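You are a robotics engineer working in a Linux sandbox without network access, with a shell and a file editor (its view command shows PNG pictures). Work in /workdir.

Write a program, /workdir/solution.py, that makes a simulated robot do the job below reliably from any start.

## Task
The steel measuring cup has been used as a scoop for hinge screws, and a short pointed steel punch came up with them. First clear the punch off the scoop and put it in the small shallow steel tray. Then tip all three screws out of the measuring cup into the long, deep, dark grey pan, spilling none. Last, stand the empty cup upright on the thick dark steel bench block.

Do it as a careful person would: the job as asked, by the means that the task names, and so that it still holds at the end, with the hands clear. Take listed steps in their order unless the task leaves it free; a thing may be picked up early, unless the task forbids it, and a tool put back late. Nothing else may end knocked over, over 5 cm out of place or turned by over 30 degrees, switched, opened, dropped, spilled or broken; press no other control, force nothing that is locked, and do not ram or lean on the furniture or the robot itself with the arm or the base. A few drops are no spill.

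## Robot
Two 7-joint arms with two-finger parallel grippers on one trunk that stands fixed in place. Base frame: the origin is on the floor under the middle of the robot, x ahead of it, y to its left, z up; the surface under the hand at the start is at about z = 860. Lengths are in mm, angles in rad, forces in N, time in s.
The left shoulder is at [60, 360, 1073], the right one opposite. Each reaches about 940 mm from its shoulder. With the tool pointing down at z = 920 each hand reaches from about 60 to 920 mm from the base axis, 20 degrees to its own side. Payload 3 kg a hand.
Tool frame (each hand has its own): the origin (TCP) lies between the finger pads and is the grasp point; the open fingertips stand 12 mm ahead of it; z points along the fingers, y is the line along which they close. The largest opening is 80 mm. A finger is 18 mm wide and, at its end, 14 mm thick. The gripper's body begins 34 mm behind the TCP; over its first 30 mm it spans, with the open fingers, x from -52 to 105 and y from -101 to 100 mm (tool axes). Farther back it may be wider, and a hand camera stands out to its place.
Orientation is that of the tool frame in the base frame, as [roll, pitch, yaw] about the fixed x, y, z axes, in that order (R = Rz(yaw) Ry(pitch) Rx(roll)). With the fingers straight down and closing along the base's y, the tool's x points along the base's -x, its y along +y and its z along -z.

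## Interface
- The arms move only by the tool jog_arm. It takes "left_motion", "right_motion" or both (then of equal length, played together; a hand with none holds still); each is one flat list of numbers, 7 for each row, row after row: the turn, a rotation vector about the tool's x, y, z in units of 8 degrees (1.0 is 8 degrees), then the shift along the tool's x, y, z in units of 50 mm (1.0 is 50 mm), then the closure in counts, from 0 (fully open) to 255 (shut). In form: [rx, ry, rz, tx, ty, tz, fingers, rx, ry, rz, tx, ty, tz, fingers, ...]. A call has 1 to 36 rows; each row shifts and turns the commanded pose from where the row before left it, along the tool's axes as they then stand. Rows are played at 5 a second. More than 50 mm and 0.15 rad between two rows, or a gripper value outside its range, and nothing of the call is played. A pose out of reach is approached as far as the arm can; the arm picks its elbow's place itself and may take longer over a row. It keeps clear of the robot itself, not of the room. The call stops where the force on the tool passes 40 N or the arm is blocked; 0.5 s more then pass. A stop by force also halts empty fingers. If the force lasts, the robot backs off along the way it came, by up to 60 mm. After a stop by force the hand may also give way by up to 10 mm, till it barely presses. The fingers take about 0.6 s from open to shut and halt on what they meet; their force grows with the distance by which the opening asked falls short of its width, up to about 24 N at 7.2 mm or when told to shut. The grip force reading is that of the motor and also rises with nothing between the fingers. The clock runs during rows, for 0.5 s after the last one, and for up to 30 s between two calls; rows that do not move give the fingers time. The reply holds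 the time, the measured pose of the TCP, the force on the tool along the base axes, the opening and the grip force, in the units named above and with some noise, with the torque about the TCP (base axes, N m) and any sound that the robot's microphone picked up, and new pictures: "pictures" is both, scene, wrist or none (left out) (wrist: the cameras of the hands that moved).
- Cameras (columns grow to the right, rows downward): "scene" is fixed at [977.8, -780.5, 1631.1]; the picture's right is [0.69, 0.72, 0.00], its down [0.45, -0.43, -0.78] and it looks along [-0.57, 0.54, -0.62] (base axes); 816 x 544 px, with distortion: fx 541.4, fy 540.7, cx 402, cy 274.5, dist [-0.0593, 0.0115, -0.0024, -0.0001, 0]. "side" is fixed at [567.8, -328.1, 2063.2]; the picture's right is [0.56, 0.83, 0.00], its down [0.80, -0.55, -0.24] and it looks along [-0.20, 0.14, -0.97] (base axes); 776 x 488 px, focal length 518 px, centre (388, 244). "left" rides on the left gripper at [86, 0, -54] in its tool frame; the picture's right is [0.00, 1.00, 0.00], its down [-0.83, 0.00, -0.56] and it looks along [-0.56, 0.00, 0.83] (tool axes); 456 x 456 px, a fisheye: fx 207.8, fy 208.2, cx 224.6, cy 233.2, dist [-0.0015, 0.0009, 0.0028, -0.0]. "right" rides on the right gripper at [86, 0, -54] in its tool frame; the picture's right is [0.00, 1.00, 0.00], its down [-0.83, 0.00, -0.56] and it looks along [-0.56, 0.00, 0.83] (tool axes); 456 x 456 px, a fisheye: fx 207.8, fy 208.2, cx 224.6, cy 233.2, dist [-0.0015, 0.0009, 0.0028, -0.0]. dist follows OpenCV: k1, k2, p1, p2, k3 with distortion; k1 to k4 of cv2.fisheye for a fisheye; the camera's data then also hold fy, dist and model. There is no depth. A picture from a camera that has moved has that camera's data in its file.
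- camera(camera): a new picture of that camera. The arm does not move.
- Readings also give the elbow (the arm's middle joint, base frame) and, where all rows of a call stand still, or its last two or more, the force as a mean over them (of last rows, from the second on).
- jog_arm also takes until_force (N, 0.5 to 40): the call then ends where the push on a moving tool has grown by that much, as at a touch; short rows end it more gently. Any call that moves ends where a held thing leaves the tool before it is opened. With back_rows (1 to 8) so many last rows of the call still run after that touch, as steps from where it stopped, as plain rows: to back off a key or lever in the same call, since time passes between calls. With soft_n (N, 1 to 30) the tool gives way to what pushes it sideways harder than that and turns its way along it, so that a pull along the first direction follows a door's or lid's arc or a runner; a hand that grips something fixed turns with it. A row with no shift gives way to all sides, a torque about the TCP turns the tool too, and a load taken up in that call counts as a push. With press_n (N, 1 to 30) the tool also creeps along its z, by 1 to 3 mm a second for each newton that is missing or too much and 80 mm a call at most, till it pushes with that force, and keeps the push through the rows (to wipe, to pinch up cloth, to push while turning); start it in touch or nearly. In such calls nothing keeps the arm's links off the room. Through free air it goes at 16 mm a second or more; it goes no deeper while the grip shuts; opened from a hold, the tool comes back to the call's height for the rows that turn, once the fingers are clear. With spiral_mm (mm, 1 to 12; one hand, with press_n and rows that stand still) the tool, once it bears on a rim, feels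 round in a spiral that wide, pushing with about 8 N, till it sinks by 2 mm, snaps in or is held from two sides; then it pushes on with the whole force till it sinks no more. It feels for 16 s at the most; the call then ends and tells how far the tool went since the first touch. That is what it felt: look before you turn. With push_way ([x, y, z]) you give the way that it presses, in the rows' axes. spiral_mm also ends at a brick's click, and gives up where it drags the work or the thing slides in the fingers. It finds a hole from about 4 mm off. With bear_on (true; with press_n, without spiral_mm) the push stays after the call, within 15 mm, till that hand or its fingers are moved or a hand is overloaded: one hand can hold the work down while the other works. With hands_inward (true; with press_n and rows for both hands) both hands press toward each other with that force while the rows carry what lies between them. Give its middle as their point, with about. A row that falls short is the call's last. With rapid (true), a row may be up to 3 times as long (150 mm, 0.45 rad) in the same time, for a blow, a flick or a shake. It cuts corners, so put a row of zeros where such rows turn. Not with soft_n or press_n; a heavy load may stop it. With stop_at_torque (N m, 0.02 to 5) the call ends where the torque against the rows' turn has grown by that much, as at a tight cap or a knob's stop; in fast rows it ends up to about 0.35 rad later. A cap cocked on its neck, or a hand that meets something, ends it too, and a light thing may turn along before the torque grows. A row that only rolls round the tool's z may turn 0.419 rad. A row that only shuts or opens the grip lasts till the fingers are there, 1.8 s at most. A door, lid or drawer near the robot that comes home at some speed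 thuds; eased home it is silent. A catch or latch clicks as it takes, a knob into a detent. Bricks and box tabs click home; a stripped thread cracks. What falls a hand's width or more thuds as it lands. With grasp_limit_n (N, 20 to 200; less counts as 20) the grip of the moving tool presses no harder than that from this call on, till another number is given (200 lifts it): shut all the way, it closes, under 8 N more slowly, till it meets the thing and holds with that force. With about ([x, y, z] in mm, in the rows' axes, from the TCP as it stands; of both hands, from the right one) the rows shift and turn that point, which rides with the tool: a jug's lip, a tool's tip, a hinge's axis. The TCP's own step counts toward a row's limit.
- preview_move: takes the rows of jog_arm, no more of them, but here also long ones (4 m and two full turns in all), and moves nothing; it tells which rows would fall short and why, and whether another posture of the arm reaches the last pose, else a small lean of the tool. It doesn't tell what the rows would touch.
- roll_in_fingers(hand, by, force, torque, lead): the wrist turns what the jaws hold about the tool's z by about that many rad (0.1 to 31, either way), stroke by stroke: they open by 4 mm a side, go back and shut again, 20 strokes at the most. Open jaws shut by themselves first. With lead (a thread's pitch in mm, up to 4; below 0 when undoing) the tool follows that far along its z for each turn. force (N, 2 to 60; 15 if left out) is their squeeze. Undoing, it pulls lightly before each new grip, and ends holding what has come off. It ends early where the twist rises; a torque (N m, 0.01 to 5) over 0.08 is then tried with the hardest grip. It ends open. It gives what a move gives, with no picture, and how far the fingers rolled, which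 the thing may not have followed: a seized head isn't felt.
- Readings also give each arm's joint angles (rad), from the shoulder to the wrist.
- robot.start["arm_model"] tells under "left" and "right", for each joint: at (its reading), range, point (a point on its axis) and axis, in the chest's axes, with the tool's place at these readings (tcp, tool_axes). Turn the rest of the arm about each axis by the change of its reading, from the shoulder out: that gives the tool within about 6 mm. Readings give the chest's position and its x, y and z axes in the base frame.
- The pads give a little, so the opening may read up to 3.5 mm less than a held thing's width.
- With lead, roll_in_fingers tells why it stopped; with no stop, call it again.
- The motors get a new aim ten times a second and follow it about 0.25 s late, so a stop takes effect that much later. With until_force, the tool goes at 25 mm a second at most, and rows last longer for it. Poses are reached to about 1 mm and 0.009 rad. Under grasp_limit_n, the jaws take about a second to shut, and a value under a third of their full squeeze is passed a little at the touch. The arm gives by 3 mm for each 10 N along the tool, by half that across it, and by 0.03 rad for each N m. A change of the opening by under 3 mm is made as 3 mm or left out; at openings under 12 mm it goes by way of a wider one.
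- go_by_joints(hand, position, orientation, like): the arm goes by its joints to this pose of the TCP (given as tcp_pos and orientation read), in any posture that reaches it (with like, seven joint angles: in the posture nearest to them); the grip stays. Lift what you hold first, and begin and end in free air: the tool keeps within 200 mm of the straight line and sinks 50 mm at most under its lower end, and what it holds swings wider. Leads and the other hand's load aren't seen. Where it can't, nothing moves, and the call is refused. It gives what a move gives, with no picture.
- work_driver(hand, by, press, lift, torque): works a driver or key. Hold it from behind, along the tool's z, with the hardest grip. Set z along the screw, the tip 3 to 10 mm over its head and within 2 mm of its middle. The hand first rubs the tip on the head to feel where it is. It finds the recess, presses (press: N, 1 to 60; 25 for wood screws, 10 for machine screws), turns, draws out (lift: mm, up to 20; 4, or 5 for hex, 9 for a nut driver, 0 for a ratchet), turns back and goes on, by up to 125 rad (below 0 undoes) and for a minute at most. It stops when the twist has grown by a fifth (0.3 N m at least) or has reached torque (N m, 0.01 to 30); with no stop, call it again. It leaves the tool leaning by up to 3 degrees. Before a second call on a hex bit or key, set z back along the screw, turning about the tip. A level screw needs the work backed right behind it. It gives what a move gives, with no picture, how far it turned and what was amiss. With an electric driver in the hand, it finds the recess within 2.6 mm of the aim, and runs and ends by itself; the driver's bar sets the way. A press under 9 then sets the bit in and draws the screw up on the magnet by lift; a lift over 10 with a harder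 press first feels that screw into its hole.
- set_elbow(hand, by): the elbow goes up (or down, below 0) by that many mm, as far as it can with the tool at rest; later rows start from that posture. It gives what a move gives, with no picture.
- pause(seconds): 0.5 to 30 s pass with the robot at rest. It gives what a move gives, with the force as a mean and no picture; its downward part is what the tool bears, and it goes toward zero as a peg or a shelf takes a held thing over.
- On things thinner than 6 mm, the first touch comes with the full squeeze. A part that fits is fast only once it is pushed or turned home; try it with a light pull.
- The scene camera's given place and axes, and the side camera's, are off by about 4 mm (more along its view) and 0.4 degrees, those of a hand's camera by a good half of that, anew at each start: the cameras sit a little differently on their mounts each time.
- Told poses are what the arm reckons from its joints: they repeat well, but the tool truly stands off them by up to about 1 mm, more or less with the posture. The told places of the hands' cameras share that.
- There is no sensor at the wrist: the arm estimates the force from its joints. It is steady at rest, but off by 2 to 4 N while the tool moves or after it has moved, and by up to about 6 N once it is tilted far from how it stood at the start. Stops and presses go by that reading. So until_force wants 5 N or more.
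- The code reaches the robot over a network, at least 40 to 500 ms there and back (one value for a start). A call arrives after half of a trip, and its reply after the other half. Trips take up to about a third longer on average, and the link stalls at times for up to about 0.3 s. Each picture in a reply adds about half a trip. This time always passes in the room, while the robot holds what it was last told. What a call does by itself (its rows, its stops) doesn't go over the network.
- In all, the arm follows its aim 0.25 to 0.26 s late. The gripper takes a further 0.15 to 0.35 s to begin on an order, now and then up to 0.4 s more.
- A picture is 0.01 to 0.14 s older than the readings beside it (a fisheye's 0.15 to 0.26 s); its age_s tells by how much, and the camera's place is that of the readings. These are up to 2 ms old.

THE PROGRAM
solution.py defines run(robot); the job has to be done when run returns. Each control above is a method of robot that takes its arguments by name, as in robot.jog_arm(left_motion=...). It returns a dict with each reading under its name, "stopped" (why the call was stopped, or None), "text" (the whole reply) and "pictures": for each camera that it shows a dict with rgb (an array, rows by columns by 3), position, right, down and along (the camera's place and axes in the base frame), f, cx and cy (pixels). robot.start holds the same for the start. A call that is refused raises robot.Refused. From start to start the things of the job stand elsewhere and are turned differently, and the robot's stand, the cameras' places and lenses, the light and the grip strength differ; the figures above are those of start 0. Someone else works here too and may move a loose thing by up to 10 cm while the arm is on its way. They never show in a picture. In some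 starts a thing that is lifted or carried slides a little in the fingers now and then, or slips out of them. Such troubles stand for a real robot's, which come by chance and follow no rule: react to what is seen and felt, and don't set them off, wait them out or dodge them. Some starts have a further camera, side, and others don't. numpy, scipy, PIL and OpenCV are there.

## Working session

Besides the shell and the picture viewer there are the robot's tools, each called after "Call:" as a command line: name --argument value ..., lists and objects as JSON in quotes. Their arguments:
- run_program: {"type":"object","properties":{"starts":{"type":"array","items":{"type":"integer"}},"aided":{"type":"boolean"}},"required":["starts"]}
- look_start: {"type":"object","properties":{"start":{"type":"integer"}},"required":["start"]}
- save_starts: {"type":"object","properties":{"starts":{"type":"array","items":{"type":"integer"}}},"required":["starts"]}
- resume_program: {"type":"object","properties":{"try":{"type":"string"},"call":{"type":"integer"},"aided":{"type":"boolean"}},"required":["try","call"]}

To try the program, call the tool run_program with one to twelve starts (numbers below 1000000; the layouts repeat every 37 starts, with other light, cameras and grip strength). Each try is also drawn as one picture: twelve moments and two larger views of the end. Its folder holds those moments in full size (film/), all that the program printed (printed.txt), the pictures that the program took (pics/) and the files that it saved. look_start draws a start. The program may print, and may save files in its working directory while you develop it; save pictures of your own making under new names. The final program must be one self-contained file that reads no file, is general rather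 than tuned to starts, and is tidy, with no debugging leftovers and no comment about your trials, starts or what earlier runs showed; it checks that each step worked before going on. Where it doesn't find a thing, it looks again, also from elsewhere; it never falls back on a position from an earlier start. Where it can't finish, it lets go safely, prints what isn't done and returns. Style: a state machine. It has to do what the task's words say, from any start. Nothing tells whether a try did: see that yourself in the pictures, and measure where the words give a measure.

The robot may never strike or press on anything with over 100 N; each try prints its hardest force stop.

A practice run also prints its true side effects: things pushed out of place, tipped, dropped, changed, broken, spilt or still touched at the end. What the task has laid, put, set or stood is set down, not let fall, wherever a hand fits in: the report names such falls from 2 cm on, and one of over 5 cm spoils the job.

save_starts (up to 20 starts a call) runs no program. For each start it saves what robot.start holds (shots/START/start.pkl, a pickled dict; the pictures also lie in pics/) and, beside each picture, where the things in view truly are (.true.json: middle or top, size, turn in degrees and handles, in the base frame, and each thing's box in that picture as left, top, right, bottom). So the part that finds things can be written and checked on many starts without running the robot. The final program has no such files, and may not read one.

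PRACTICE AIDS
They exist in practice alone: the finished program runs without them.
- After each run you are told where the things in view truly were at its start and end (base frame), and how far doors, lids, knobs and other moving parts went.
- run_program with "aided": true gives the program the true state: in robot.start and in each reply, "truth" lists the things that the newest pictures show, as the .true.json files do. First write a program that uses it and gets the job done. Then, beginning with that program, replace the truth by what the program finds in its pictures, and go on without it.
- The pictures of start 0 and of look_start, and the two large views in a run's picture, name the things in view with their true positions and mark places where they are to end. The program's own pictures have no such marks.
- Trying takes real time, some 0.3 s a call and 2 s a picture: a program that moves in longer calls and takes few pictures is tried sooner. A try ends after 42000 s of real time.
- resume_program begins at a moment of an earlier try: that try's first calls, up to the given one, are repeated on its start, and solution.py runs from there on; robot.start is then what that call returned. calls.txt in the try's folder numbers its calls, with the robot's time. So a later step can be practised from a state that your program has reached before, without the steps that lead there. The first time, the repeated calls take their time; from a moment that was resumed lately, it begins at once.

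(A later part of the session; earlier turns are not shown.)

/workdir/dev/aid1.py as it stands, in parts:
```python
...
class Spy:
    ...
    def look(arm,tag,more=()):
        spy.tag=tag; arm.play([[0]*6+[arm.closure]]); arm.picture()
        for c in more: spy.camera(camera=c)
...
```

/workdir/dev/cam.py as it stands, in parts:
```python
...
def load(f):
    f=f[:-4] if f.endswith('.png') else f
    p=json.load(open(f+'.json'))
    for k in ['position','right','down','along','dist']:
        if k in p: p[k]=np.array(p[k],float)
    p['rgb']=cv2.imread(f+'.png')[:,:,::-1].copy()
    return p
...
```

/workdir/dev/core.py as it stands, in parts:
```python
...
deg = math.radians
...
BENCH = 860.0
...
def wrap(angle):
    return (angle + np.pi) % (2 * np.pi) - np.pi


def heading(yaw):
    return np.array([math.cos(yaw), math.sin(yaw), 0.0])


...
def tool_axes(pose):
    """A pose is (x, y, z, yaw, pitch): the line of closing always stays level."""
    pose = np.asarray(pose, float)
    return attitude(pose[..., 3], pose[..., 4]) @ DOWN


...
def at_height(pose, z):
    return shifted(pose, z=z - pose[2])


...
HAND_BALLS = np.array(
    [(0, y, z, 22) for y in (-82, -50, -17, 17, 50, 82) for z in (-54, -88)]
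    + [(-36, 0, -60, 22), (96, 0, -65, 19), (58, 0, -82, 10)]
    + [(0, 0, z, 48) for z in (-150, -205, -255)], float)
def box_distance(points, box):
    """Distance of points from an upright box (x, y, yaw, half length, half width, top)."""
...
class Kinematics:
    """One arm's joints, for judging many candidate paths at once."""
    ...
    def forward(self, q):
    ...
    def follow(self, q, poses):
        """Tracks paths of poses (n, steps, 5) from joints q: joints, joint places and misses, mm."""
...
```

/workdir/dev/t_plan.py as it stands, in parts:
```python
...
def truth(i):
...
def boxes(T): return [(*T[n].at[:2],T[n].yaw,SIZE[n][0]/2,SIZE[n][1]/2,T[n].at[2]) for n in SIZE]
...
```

View /tmp/a.png

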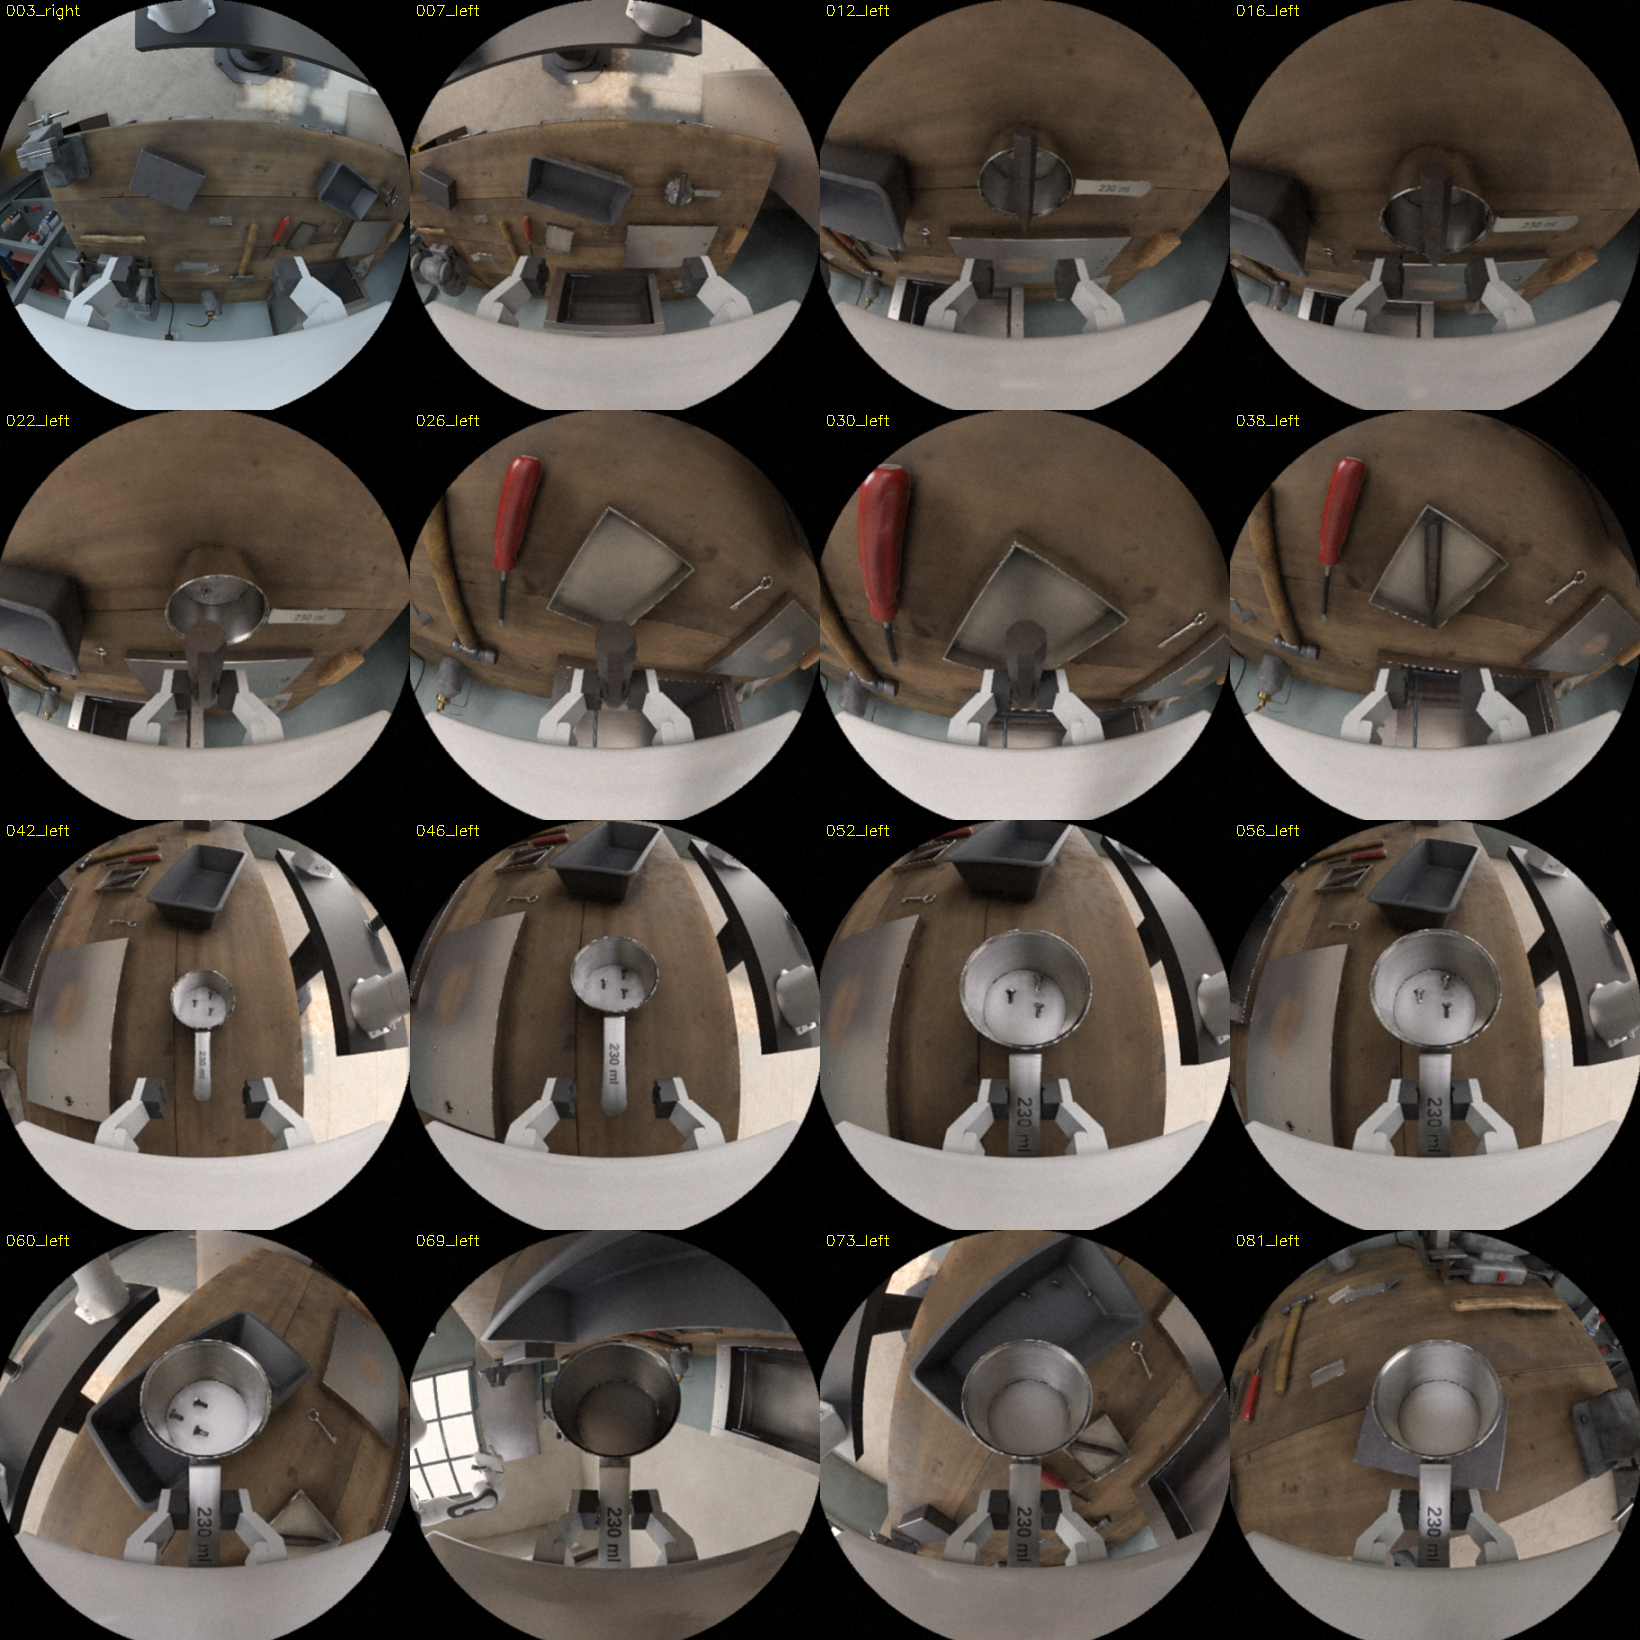

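```bash
cd /workdir && cp dev/motion.py dev/motion_v1.py && cat > dev/motion.py <<'EOF'


OPEN_WIDTH = 80.0
# The robot's own post and the two arms' pedestals, as boxes.
TRUNK = [(-160, 0, 0, 30, 30, 2000), (60, 360, 0, 70, 70, 1130), (60, -360, 0, 70, 70, 1130)]
UNFIT = 50.0


class Trouble(Exception):
    """A step did not go as planned; the state machine takes a fresh look."""


class Arm:
    """One arm of the robot: its readings, its moves and its camera."""

    def __init__(self, robot, side, readings):
        self.robot, self.side, self.readings = robot, side, readings
        self.sign = 1 if side == "left" else -1
        self.kinematics = Kinematics(robot.start, side)
        self.closure = 0.0

    def read(self, name):
        return np.array(self.readings[f"{self.side}_{name}"], float)

    @property
    def frame(self):
        return self.read("tcp_pos"), Rotation.from_euler("xyz", self.read("orientation")).as_matrix()

    @property
    def pose(self):
        tcp, axes = self.frame
        yaw = math.atan2(-axes[0, 1], axes[1, 1])
        return np.array([*tcp, yaw, math.atan2(-axes[:, 2] @ heading(yaw), -axes[2, 2])])

    @property
    def gripping(self):
        return self.closure == 255 and self.read("opening") > 6

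    def play(self, rows, **options):
        """Plays rows and returns why they were stopped, or None."""
        for first in range(0, len(rows), 36):
            motion = [float(value) for row in rows[first:first + 36] for value in row]
            reply = self.robot.jog_arm(**{self.side + "_motion": motion}, pictures="none", **options)
            self.readings.update(reply)
            if reply["stopped"]:
                return reply["stopped"]
        return None

    def move(self, path, pace=40.0, swing=0.13, eased=True, **options):
        """Follows straight legs through the poses of the path, at pace mm and swing rad a row."""
        here, poses = self.pose, []
        for goal in np.atleast_2d(path):
            leg = step(here, goal)
            count = math.ceil(max(np.linalg.norm(leg[:3]) / pace, math.hypot(*leg[3:]) / swing))
            if np.linalg.norm(leg[:3]) + 100 * math.hypot(*leg[3:]) > 0.5:
                parts = (np.arange(count + 1) + 0.5) / count if eased else (np.arange(count) + 1) / count
                poses += [here + min(part, 1) * leg for part in parts]
                here = goal
        tcp, axes = self.frame
        rows = []
        for pose in poses:
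            twist = Rotation.from_matrix(axes.T @ tool_axes(pose)).as_rotvec()
            rows.append([*twist / deg(8), *axes.T @ (pose[:3] - tcp) / 50, self.closure])
            tcp, axes = pose[:3], tool_axes(pose)
        return self.play(rows, **options)

    def go(self, path, **options):
        """As move, but anything short of arriving is trouble."""
        stopped = self.move(path, **options)
        miss = step(self.pose, np.atleast_2d(path)[-1])
        if stopped or np.linalg.norm(miss[:3]) > 6 or np.abs(miss[3:]).max() > 0.06:
            raise Trouble(f"the {self.side} hand did not arrive ({stopped or 'it fell short'})")

    def hold_still(self, rows):
        self.play([[0] * 6 + [self.closure]] * rows)

    def aim_opening(self, width):
        """The fingers go to this opening during the next move."""
        self.closure = 255 * (1 - width / OPEN_WIDTH)

    def set_opening(self, width):
        self.aim_opening(width)
        self.hold_still(3)

    def picture(self):
        self.hold_still(1)
        return self.robot.camera(camera=self.side)["pictures"][self.side]

    def balls(self):
        """Balls (x, y, z, radius) that fill out this arm as it stands."""
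        _, _, places, _ = self.kinematics.forward(self.read("joint angles")[None])
        return body_balls(self.pose[None], places)[0]


def step(start, goal):
    """The change from pose to pose, turning the short way round."""
    change = np.array(goal - start)
    change[..., 3] = wrap(change[..., 3])
    return change


def body_balls(poses, places):
    """Balls of the hand and then of the arm's links, from tool poses and joint places."""
    hand = poses[..., None, :3] + np.einsum("...ij,bj->...bi", tool_axes(poses), HAND_BALLS[:, :3])
    parts = np.linspace(0, 1, 6)[:, None]
    forearm = places[..., 3:4, :] * (1 - parts) + places[..., 4:5, :] * parts
    upper_arm = (places[..., 1:2, :] + places[..., 2:3, :]) / 2
    centres = np.concatenate([hand, forearm, upper_arm], -2)
    radii = np.concatenate([HAND_BALLS[:, 3], np.full(7, 70.0)])
    return np.concatenate([centres, np.broadcast_to(radii[:, None], centres.shape[:-1] + (1,))], -1)


def approaches(pose, tasks, height, hub=None):
    """Puts three poses before each task: up to the height, half way (or the hub), over the task's start.

    Each task comes twice, once for either way round that the hand can turn to it."""
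    risen = np.tile(at_height(pose, max(pose[2], height)), (len(tasks), 1))
    over = tasks[:, 0].copy()
    over[:, 2] = np.maximum(over[:, 2], height)
    short = risen + step(risen, over) / 2
    if hub is not None:
        short[:, :3] = hub
    return np.concatenate([np.concatenate([np.stack([risen, half_way, over], 1), tasks], 1)
                           for half_way in (short, short + (0, 0, 0, np.pi, 0))])


def path_costs(kinematics, joints, pose, paths, boxes, other_balls):
    """How awkward each path (n, keys, 5) is for an arm that sets out from the given joints and pose.

    Reach, room to the joints' ends, room to things and to the other arm all count. From UNFIT
    on, a path is not to be taken."""
    legs = step(np.concatenate([np.tile(pose, (len(paths), 1, 1)), paths[:, :-1]], 1), paths)
    lengths, turns = np.linalg.norm(legs[..., :3], axis=-1), np.linalg.norm(legs[..., 3:], axis=-1)
    counts = np.ceil(np.maximum(lengths / 60, turns / 0.25).max(0) + 1e-6).astype(int)
    poses = np.concatenate([paths[:, k, None] - legs[:, k, None] * np.arange(n)[::-1, None] / n
                            for k, n in enumerate(counts)], 1)
    q, places, misses = kinematics.follow(joints, poses)

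    def shortfall(room, wanted):
        """How much of the wanted room is lacking; no more is asked than there is at the outset."""
        room = room.reshape(*q.shape[:2], -1).min(2)
        return np.maximum(0, (np.minimum(room[:, 0], wanted) - room.min(1)) / wanted) ** 2

    balls = body_balls(poses, places)
    centres, radii = balls[..., :3], balls[..., 3]
    hand, links = np.s_[..., :len(HAND_BALLS) - 3], np.s_[..., len(HAND_BALLS) - 3:]
    room = centres[..., 2] - BENCH - radii
    for box in boxes:
        room = np.minimum(room, box_distance(centres, box) - radii)
    wrist = np.r_[:len(HAND_BALLS), len(HAND_BALLS) + 5]
    to_trunk = np.min([box_distance(centres[..., wrist, :], box) for box in TRUNK], 0) - radii[..., wrist]
    coarse = balls[..., [0, 10, 13, 16, 17, 18, 20, 22, 23], None, :]
    others = other_balls[[0, 10, 13, 16, 17, 18, 19, 20, 21, 22, 23, 24]]
    to_other = np.linalg.norm(coarse[..., :3] - others[:, :3], axis=-1) - coarse[..., 3] - others[:, 3]

    terms = [0.001 * lengths.sum(1) + 0.3 * turns.sum(1),
             2 * UNFIT * (misses.max(1) > 3),
             80 * shortfall(np.minimum(q - kinematics.low, kinematics.high - q), 0.22),
             60 * shortfall(q[..., 3] - 0.47, 0.45),
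             80 * shortfall(room[hand], 18),
             80 * shortfall(room[links], 50),
             80 * shortfall(to_trunk, 40),
             80 * shortfall(to_other, 80)]
    path_costs.terms, path_costs.q, path_costs.balls = np.array(terms).T, q, balls  #DEV
    return sum(terms)
EOF
cat > /tmp/l.py <<'EOF'
__name__='x'; exec(open('dev/t_plan.py').read())
for i in range(37):
    s=pickle.load(open(f'shots/{i}/start.pkl','rb')); T=truth(i)
    f=lambda t:f"{t.at[0]:4.0f},{t.at[1]:5.0f},{np.degrees(t.yaw):5.0f}"
    print(f"{i:2d} cup {f(T['cup'])} tray {f(T['tray'])} d{np.linalg.norm(T['tray'].at[:2]-[60,360]):4.0f} lock {T['cup'].at[0]+378-T['tray'].at[0]:4.0f} pan {f(T['pan'])} block {f(T['block'])} d{np.linalg.norm(T['block'].at[:2]-[60,360]):5.0f}", np.round(s['left_tcp_pos']),np.round(s['right_tcp_pos']), np.round([s['left_orientation'][2],s['right_orientation'][2]],1))
EOF
python /tmp/l.py
```

```text
 0 cup  450,  250,   90 tray  701,  -41, -100 d 756 lock  127 pan  415,  -12, -114 block  429, -535,   44 d  968 [ 608.  193. 1284.] [ 527. -291. 1216.] [ 3.1 -3.1]
 1 cup  450,  250,   90 tray  649,  -41, -134 d 713 lock  179 pan  408,  -32,  -53 block  414, -360,   27 d  802 [ 598.  263. 1234.] [ 562. -203. 1320.] [3.1 3.1]
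 2 cup  550,  400,   90 tray  751,   51,  -16 d 757 lock  177 pan  543,  143, -110 block  528, -390,   64 d  884 [ 438.  329. 1298.] [ 479.  -74. 1320.] [-3.1 -3.1]
 3 cup  650,  300,   90 tray  860,  -38,    9 d 894 lock  168 pan  596,  -47,  -50 block  620, -294, -129 d  861 [ 579.  352. 1225.] [ 504. -125. 1310.] [3.1 3.1]
 4 cup  400,  250,   90 tray  682,  -38,  166 d 738 lock   96 pan  333,  -18,   49 block  347, -388,  129 d  801 [ 578.  322. 1247.] [ 576. -241. 1244.] [ 3.1 -3.1]
 5 cup  450,  300,   90 tray  596,   27,  -14 d 631 lock  232 pan  364,   35, -100 block  451, -307, -136 d  773 [ 584.  373. 1211.] [ 471. -113. 1267.] [-3.1  3.1]
 6 cup  400,  200,   90 tray  407, -109, -167 d 583 lock  371 pan  364,   55, -170 block  402, -567,  175 d  988 [ 552.  206. 1233.] [ 432. -278. 1236.] [3.1 3.1]
 7 cup  450,  250,   90 tray  702, -104,  -14 d 792 lock  126 pan  429,  -27,   26 block  354, -365, -104 d  782 [ 639.  244. 1225.] [ 495. -231. 1314.] [3.1 3.1]
 8 cup  450,  300,   90 tray  657,   14,  156 d 690 lock  171 pan  377,   40,  -95 block  469, -228,  -95 d  716 [ 526.  360. 1255.] [ 550. -107. 1296.] [ 3.1 -3.1]
 9 cup  400,  250,   90 tray  673,  -36,  -26 d 730 lock  105 pan  340,  -39, -157 block  402, -232,   -6 d  684 [ 522.  228. 1283.] [ 630. -264. 1249.] [-3.1 -3.1]
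10 cup  350,  300,   90 tray  567,  -16, -168 d 631 lock  161 pan  351,  107,  -82 block  307, -303,   63 d  708 [ 525.  425. 1317.] [ 526. -110. 1240.] [3.1 3.1]
11 cup  400,  250,   90 tray  549,  -78,  170 d 656 lock  229 pan  361,  -63, -112 block  312, -419, -168 d  819 [ 520.  247. 1216.] [ 557. -265. 1268.] [-3.1 -3.1]
12 cup  400,  250,   90 tray  535,  -96,   98 d 658 lock  243 pan  357,  -24,   70 block  301, -387,  -73 d  785 [ 502.  228. 1240.] [ 502. -184. 1237.] [3.1 3.1]
13 cup  450,  250,   90 tray  619,  -89,    0 d 717 lock  209 pan  357,  -30,  -95 block  406, -447,  -76 d  878 [ 558.  223. 1212.] [ 581. -329. 1279.] [-3.1 -3.1]
14 cup  400,  250,   90 tray  564,  -90,  147 d 676 lock  214 pan  347,  -73, -124 block  487, -525,    9 d  983 [ 535.  239. 1227.] [ 481. -239. 1303.] [3.1 3.1]
15 cup  400,  250,   90 tray  691,    9,   82 d 722 lock   87 pan  344,  -30,   85 block  369, -528,  106 d  940 [ 595.  252. 1283.] [ 580. -266. 1257.] [ 3.1 -3.1]
16 cup  450,  200,   90 tray  672,  -89,   -8 d 759 lock  156 pan  370,    1, -107 block  441, -578,  157 d 1012 [ 571.  142. 1256.] [ 544. -299. 1272.] [-3.1  3.1]
17 cup  400,  250,   90 tray  639,  -77,  -28 d 725 lock  139 pan  359,   35, -174 block  305, -487,   80 d  882 [ 588.  254. 1223.] [ 616. -231. 1282.] [-3.1  3.1]
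18 cup  400,  300,   90 tray  612,   28, -165 d 644 lock  166 pan  337,    5,  109 block  458, -492,   66 d  940 [ 568.  262. 1265.] [ 659. -228. 1218.] [ 3.1 -3.1]
19 cup  400,  300,   90 tray  674,   28,   71 d 698 lock  104 pan  329,  -25,  -80 block  320, -278,  161 d  689 [ 422.  319. 1264.] [ 628. -140. 1238.] [3.1 3.1]
20 cup  400,  250,   90 tray  684,  -78,  108 d 762 lock   94 pan  395,  -14,   73 block  306, -421, -171 d  819 [ 606.  251. 1272.] [ 564. -230. 1286.] [ 3.1 -3.1]
21 cup  400,  300,   90 tray  670,  -50,   14 d 735 lock  108 pan  358,  103,  115 block  353, -378, -152 d  794 [ 422.  309. 1247.] [ 483. -183. 1214.] [-3.1  3.1]
22 cup  600,  350,   90 tray  856,   19,   64 d 866 lock  122 pan  620,  158, -105 block  568, -353,  -69 d  875 [ 511.  308. 1236.] [ 480.  -76. 1265.] [-3.1  3.1]
23 cup  350,  300,   90 tray  495,  -25,   71 d 581 lock  233 pan  252,  -34,  -81 block  326, -341,  -76 d  750 [ 555.  271. 1276.] [ 582. -137. 1261.] [ 3.1 -3.1]
24 cup  450,  100,   90 tray  717, -127, -116 d 818 lock  111 pan  395, -174,    4 block  416, -638,   49 d 1060 [ 557.   57. 1269.] [ 504. -373. 1308.] [3.1 3.1]
25 cup  350,  250,   90 tray  562,  -79,  -44 d 667 lock  166 pan  289,    7,  168 block  363, -327,  108 d  751 [ 611.  340. 1304.] [ 508. -146. 1318.] [ 3.1 -3.1]
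26 cup  350,  300,   90 tray  616,   13,  164 d 655 lock  112 pan  317, -116,  -88 block  364, -429, -116 d  846 [ 592.  255. 1212.] [ 522. -186. 1231.] [ 3.1 -3.1]
27 cup  350,  300,   90 tray  561,   -2,  117 d 618 lock  167 pan  307,   27,   37 block  318, -510,   22 d  907 [ 499.  234. 1294.] [ 444. -196. 1307.] [ 3.1 -3.1]
28 cup  400,  300,   90 tray  621,  -26,  180 d 681 lock  157 pan  345,   77, -148 block  312, -473,   28 d  870 [ 483.  324. 1230.] [ 450. -180. 1305.] [3.1 3.1]
29 cup  450,  250,   90 tray  650,  -24,    8 d 704 lock  178 pan  348,   62,   83 block  404, -439,  -54 d  870 [ 498.  249. 1249.] [ 460. -154. 1296.] [-3.1  3.1]
30 cup  400,  250,   90 tray  563,  -42,  153 d 644 lock  215 pan  349,  -47,  -86 block  432, -405,  -81 d  851 [ 620.  303. 1225.] [ 532. -166. 1223.] [3.1 3.1]
31 cup  400,  300,   90 tray  612,   15,   39 d 651 lock  166 pan  397,   77,  -73 block  394, -423,  106 d  851 [ 604.  347. 1254.] [ 478.  -84. 1292.] [-3.1 -3.1]
32 cup  400,  300,   90 tray  564,   22,   16 d 607 lock  214 pan  294,   10,   87 block  396, -296,   80 d  737 [ 505.  378. 1239.] [ 508.  -92. 1231.] [ 3.1 -3.1]
33 cup  400,  300,   90 tray  615,  -28,  -70 d 677 lock  163 pan  361,   44,   42 block  380, -419,  -47 d  842 [ 453.  277. 1259.] [ 556. -200. 1263.] [ 3.1 -3.1]
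34 cup  450,  200,   90 tray  728, -142,  156 d 836 lock  100 pan  405,   -7, -170 block  421, -524,  -65 d  955 [ 547.  194. 1294.] [ 589. -313. 1301.] [3.1 3.1]
35 cup  350,  250,   90 tray  607,  -31,  -97 d 672 lock  121 pan  264, -100,  -94 block  304, -398,   88 d  796 [ 491.  178. 1222.] [ 619. -231. 1277.] [-3.1  3.1]
36 cup  400,  250,   90 tray  646, -105,   10 d 748 lock  132 pan  342,   -1,  -17 block  393, -527, -166 d  947 [ 452.  176. 1265.] [ 453. -174. 1279.] [-3.1  3.1]
```

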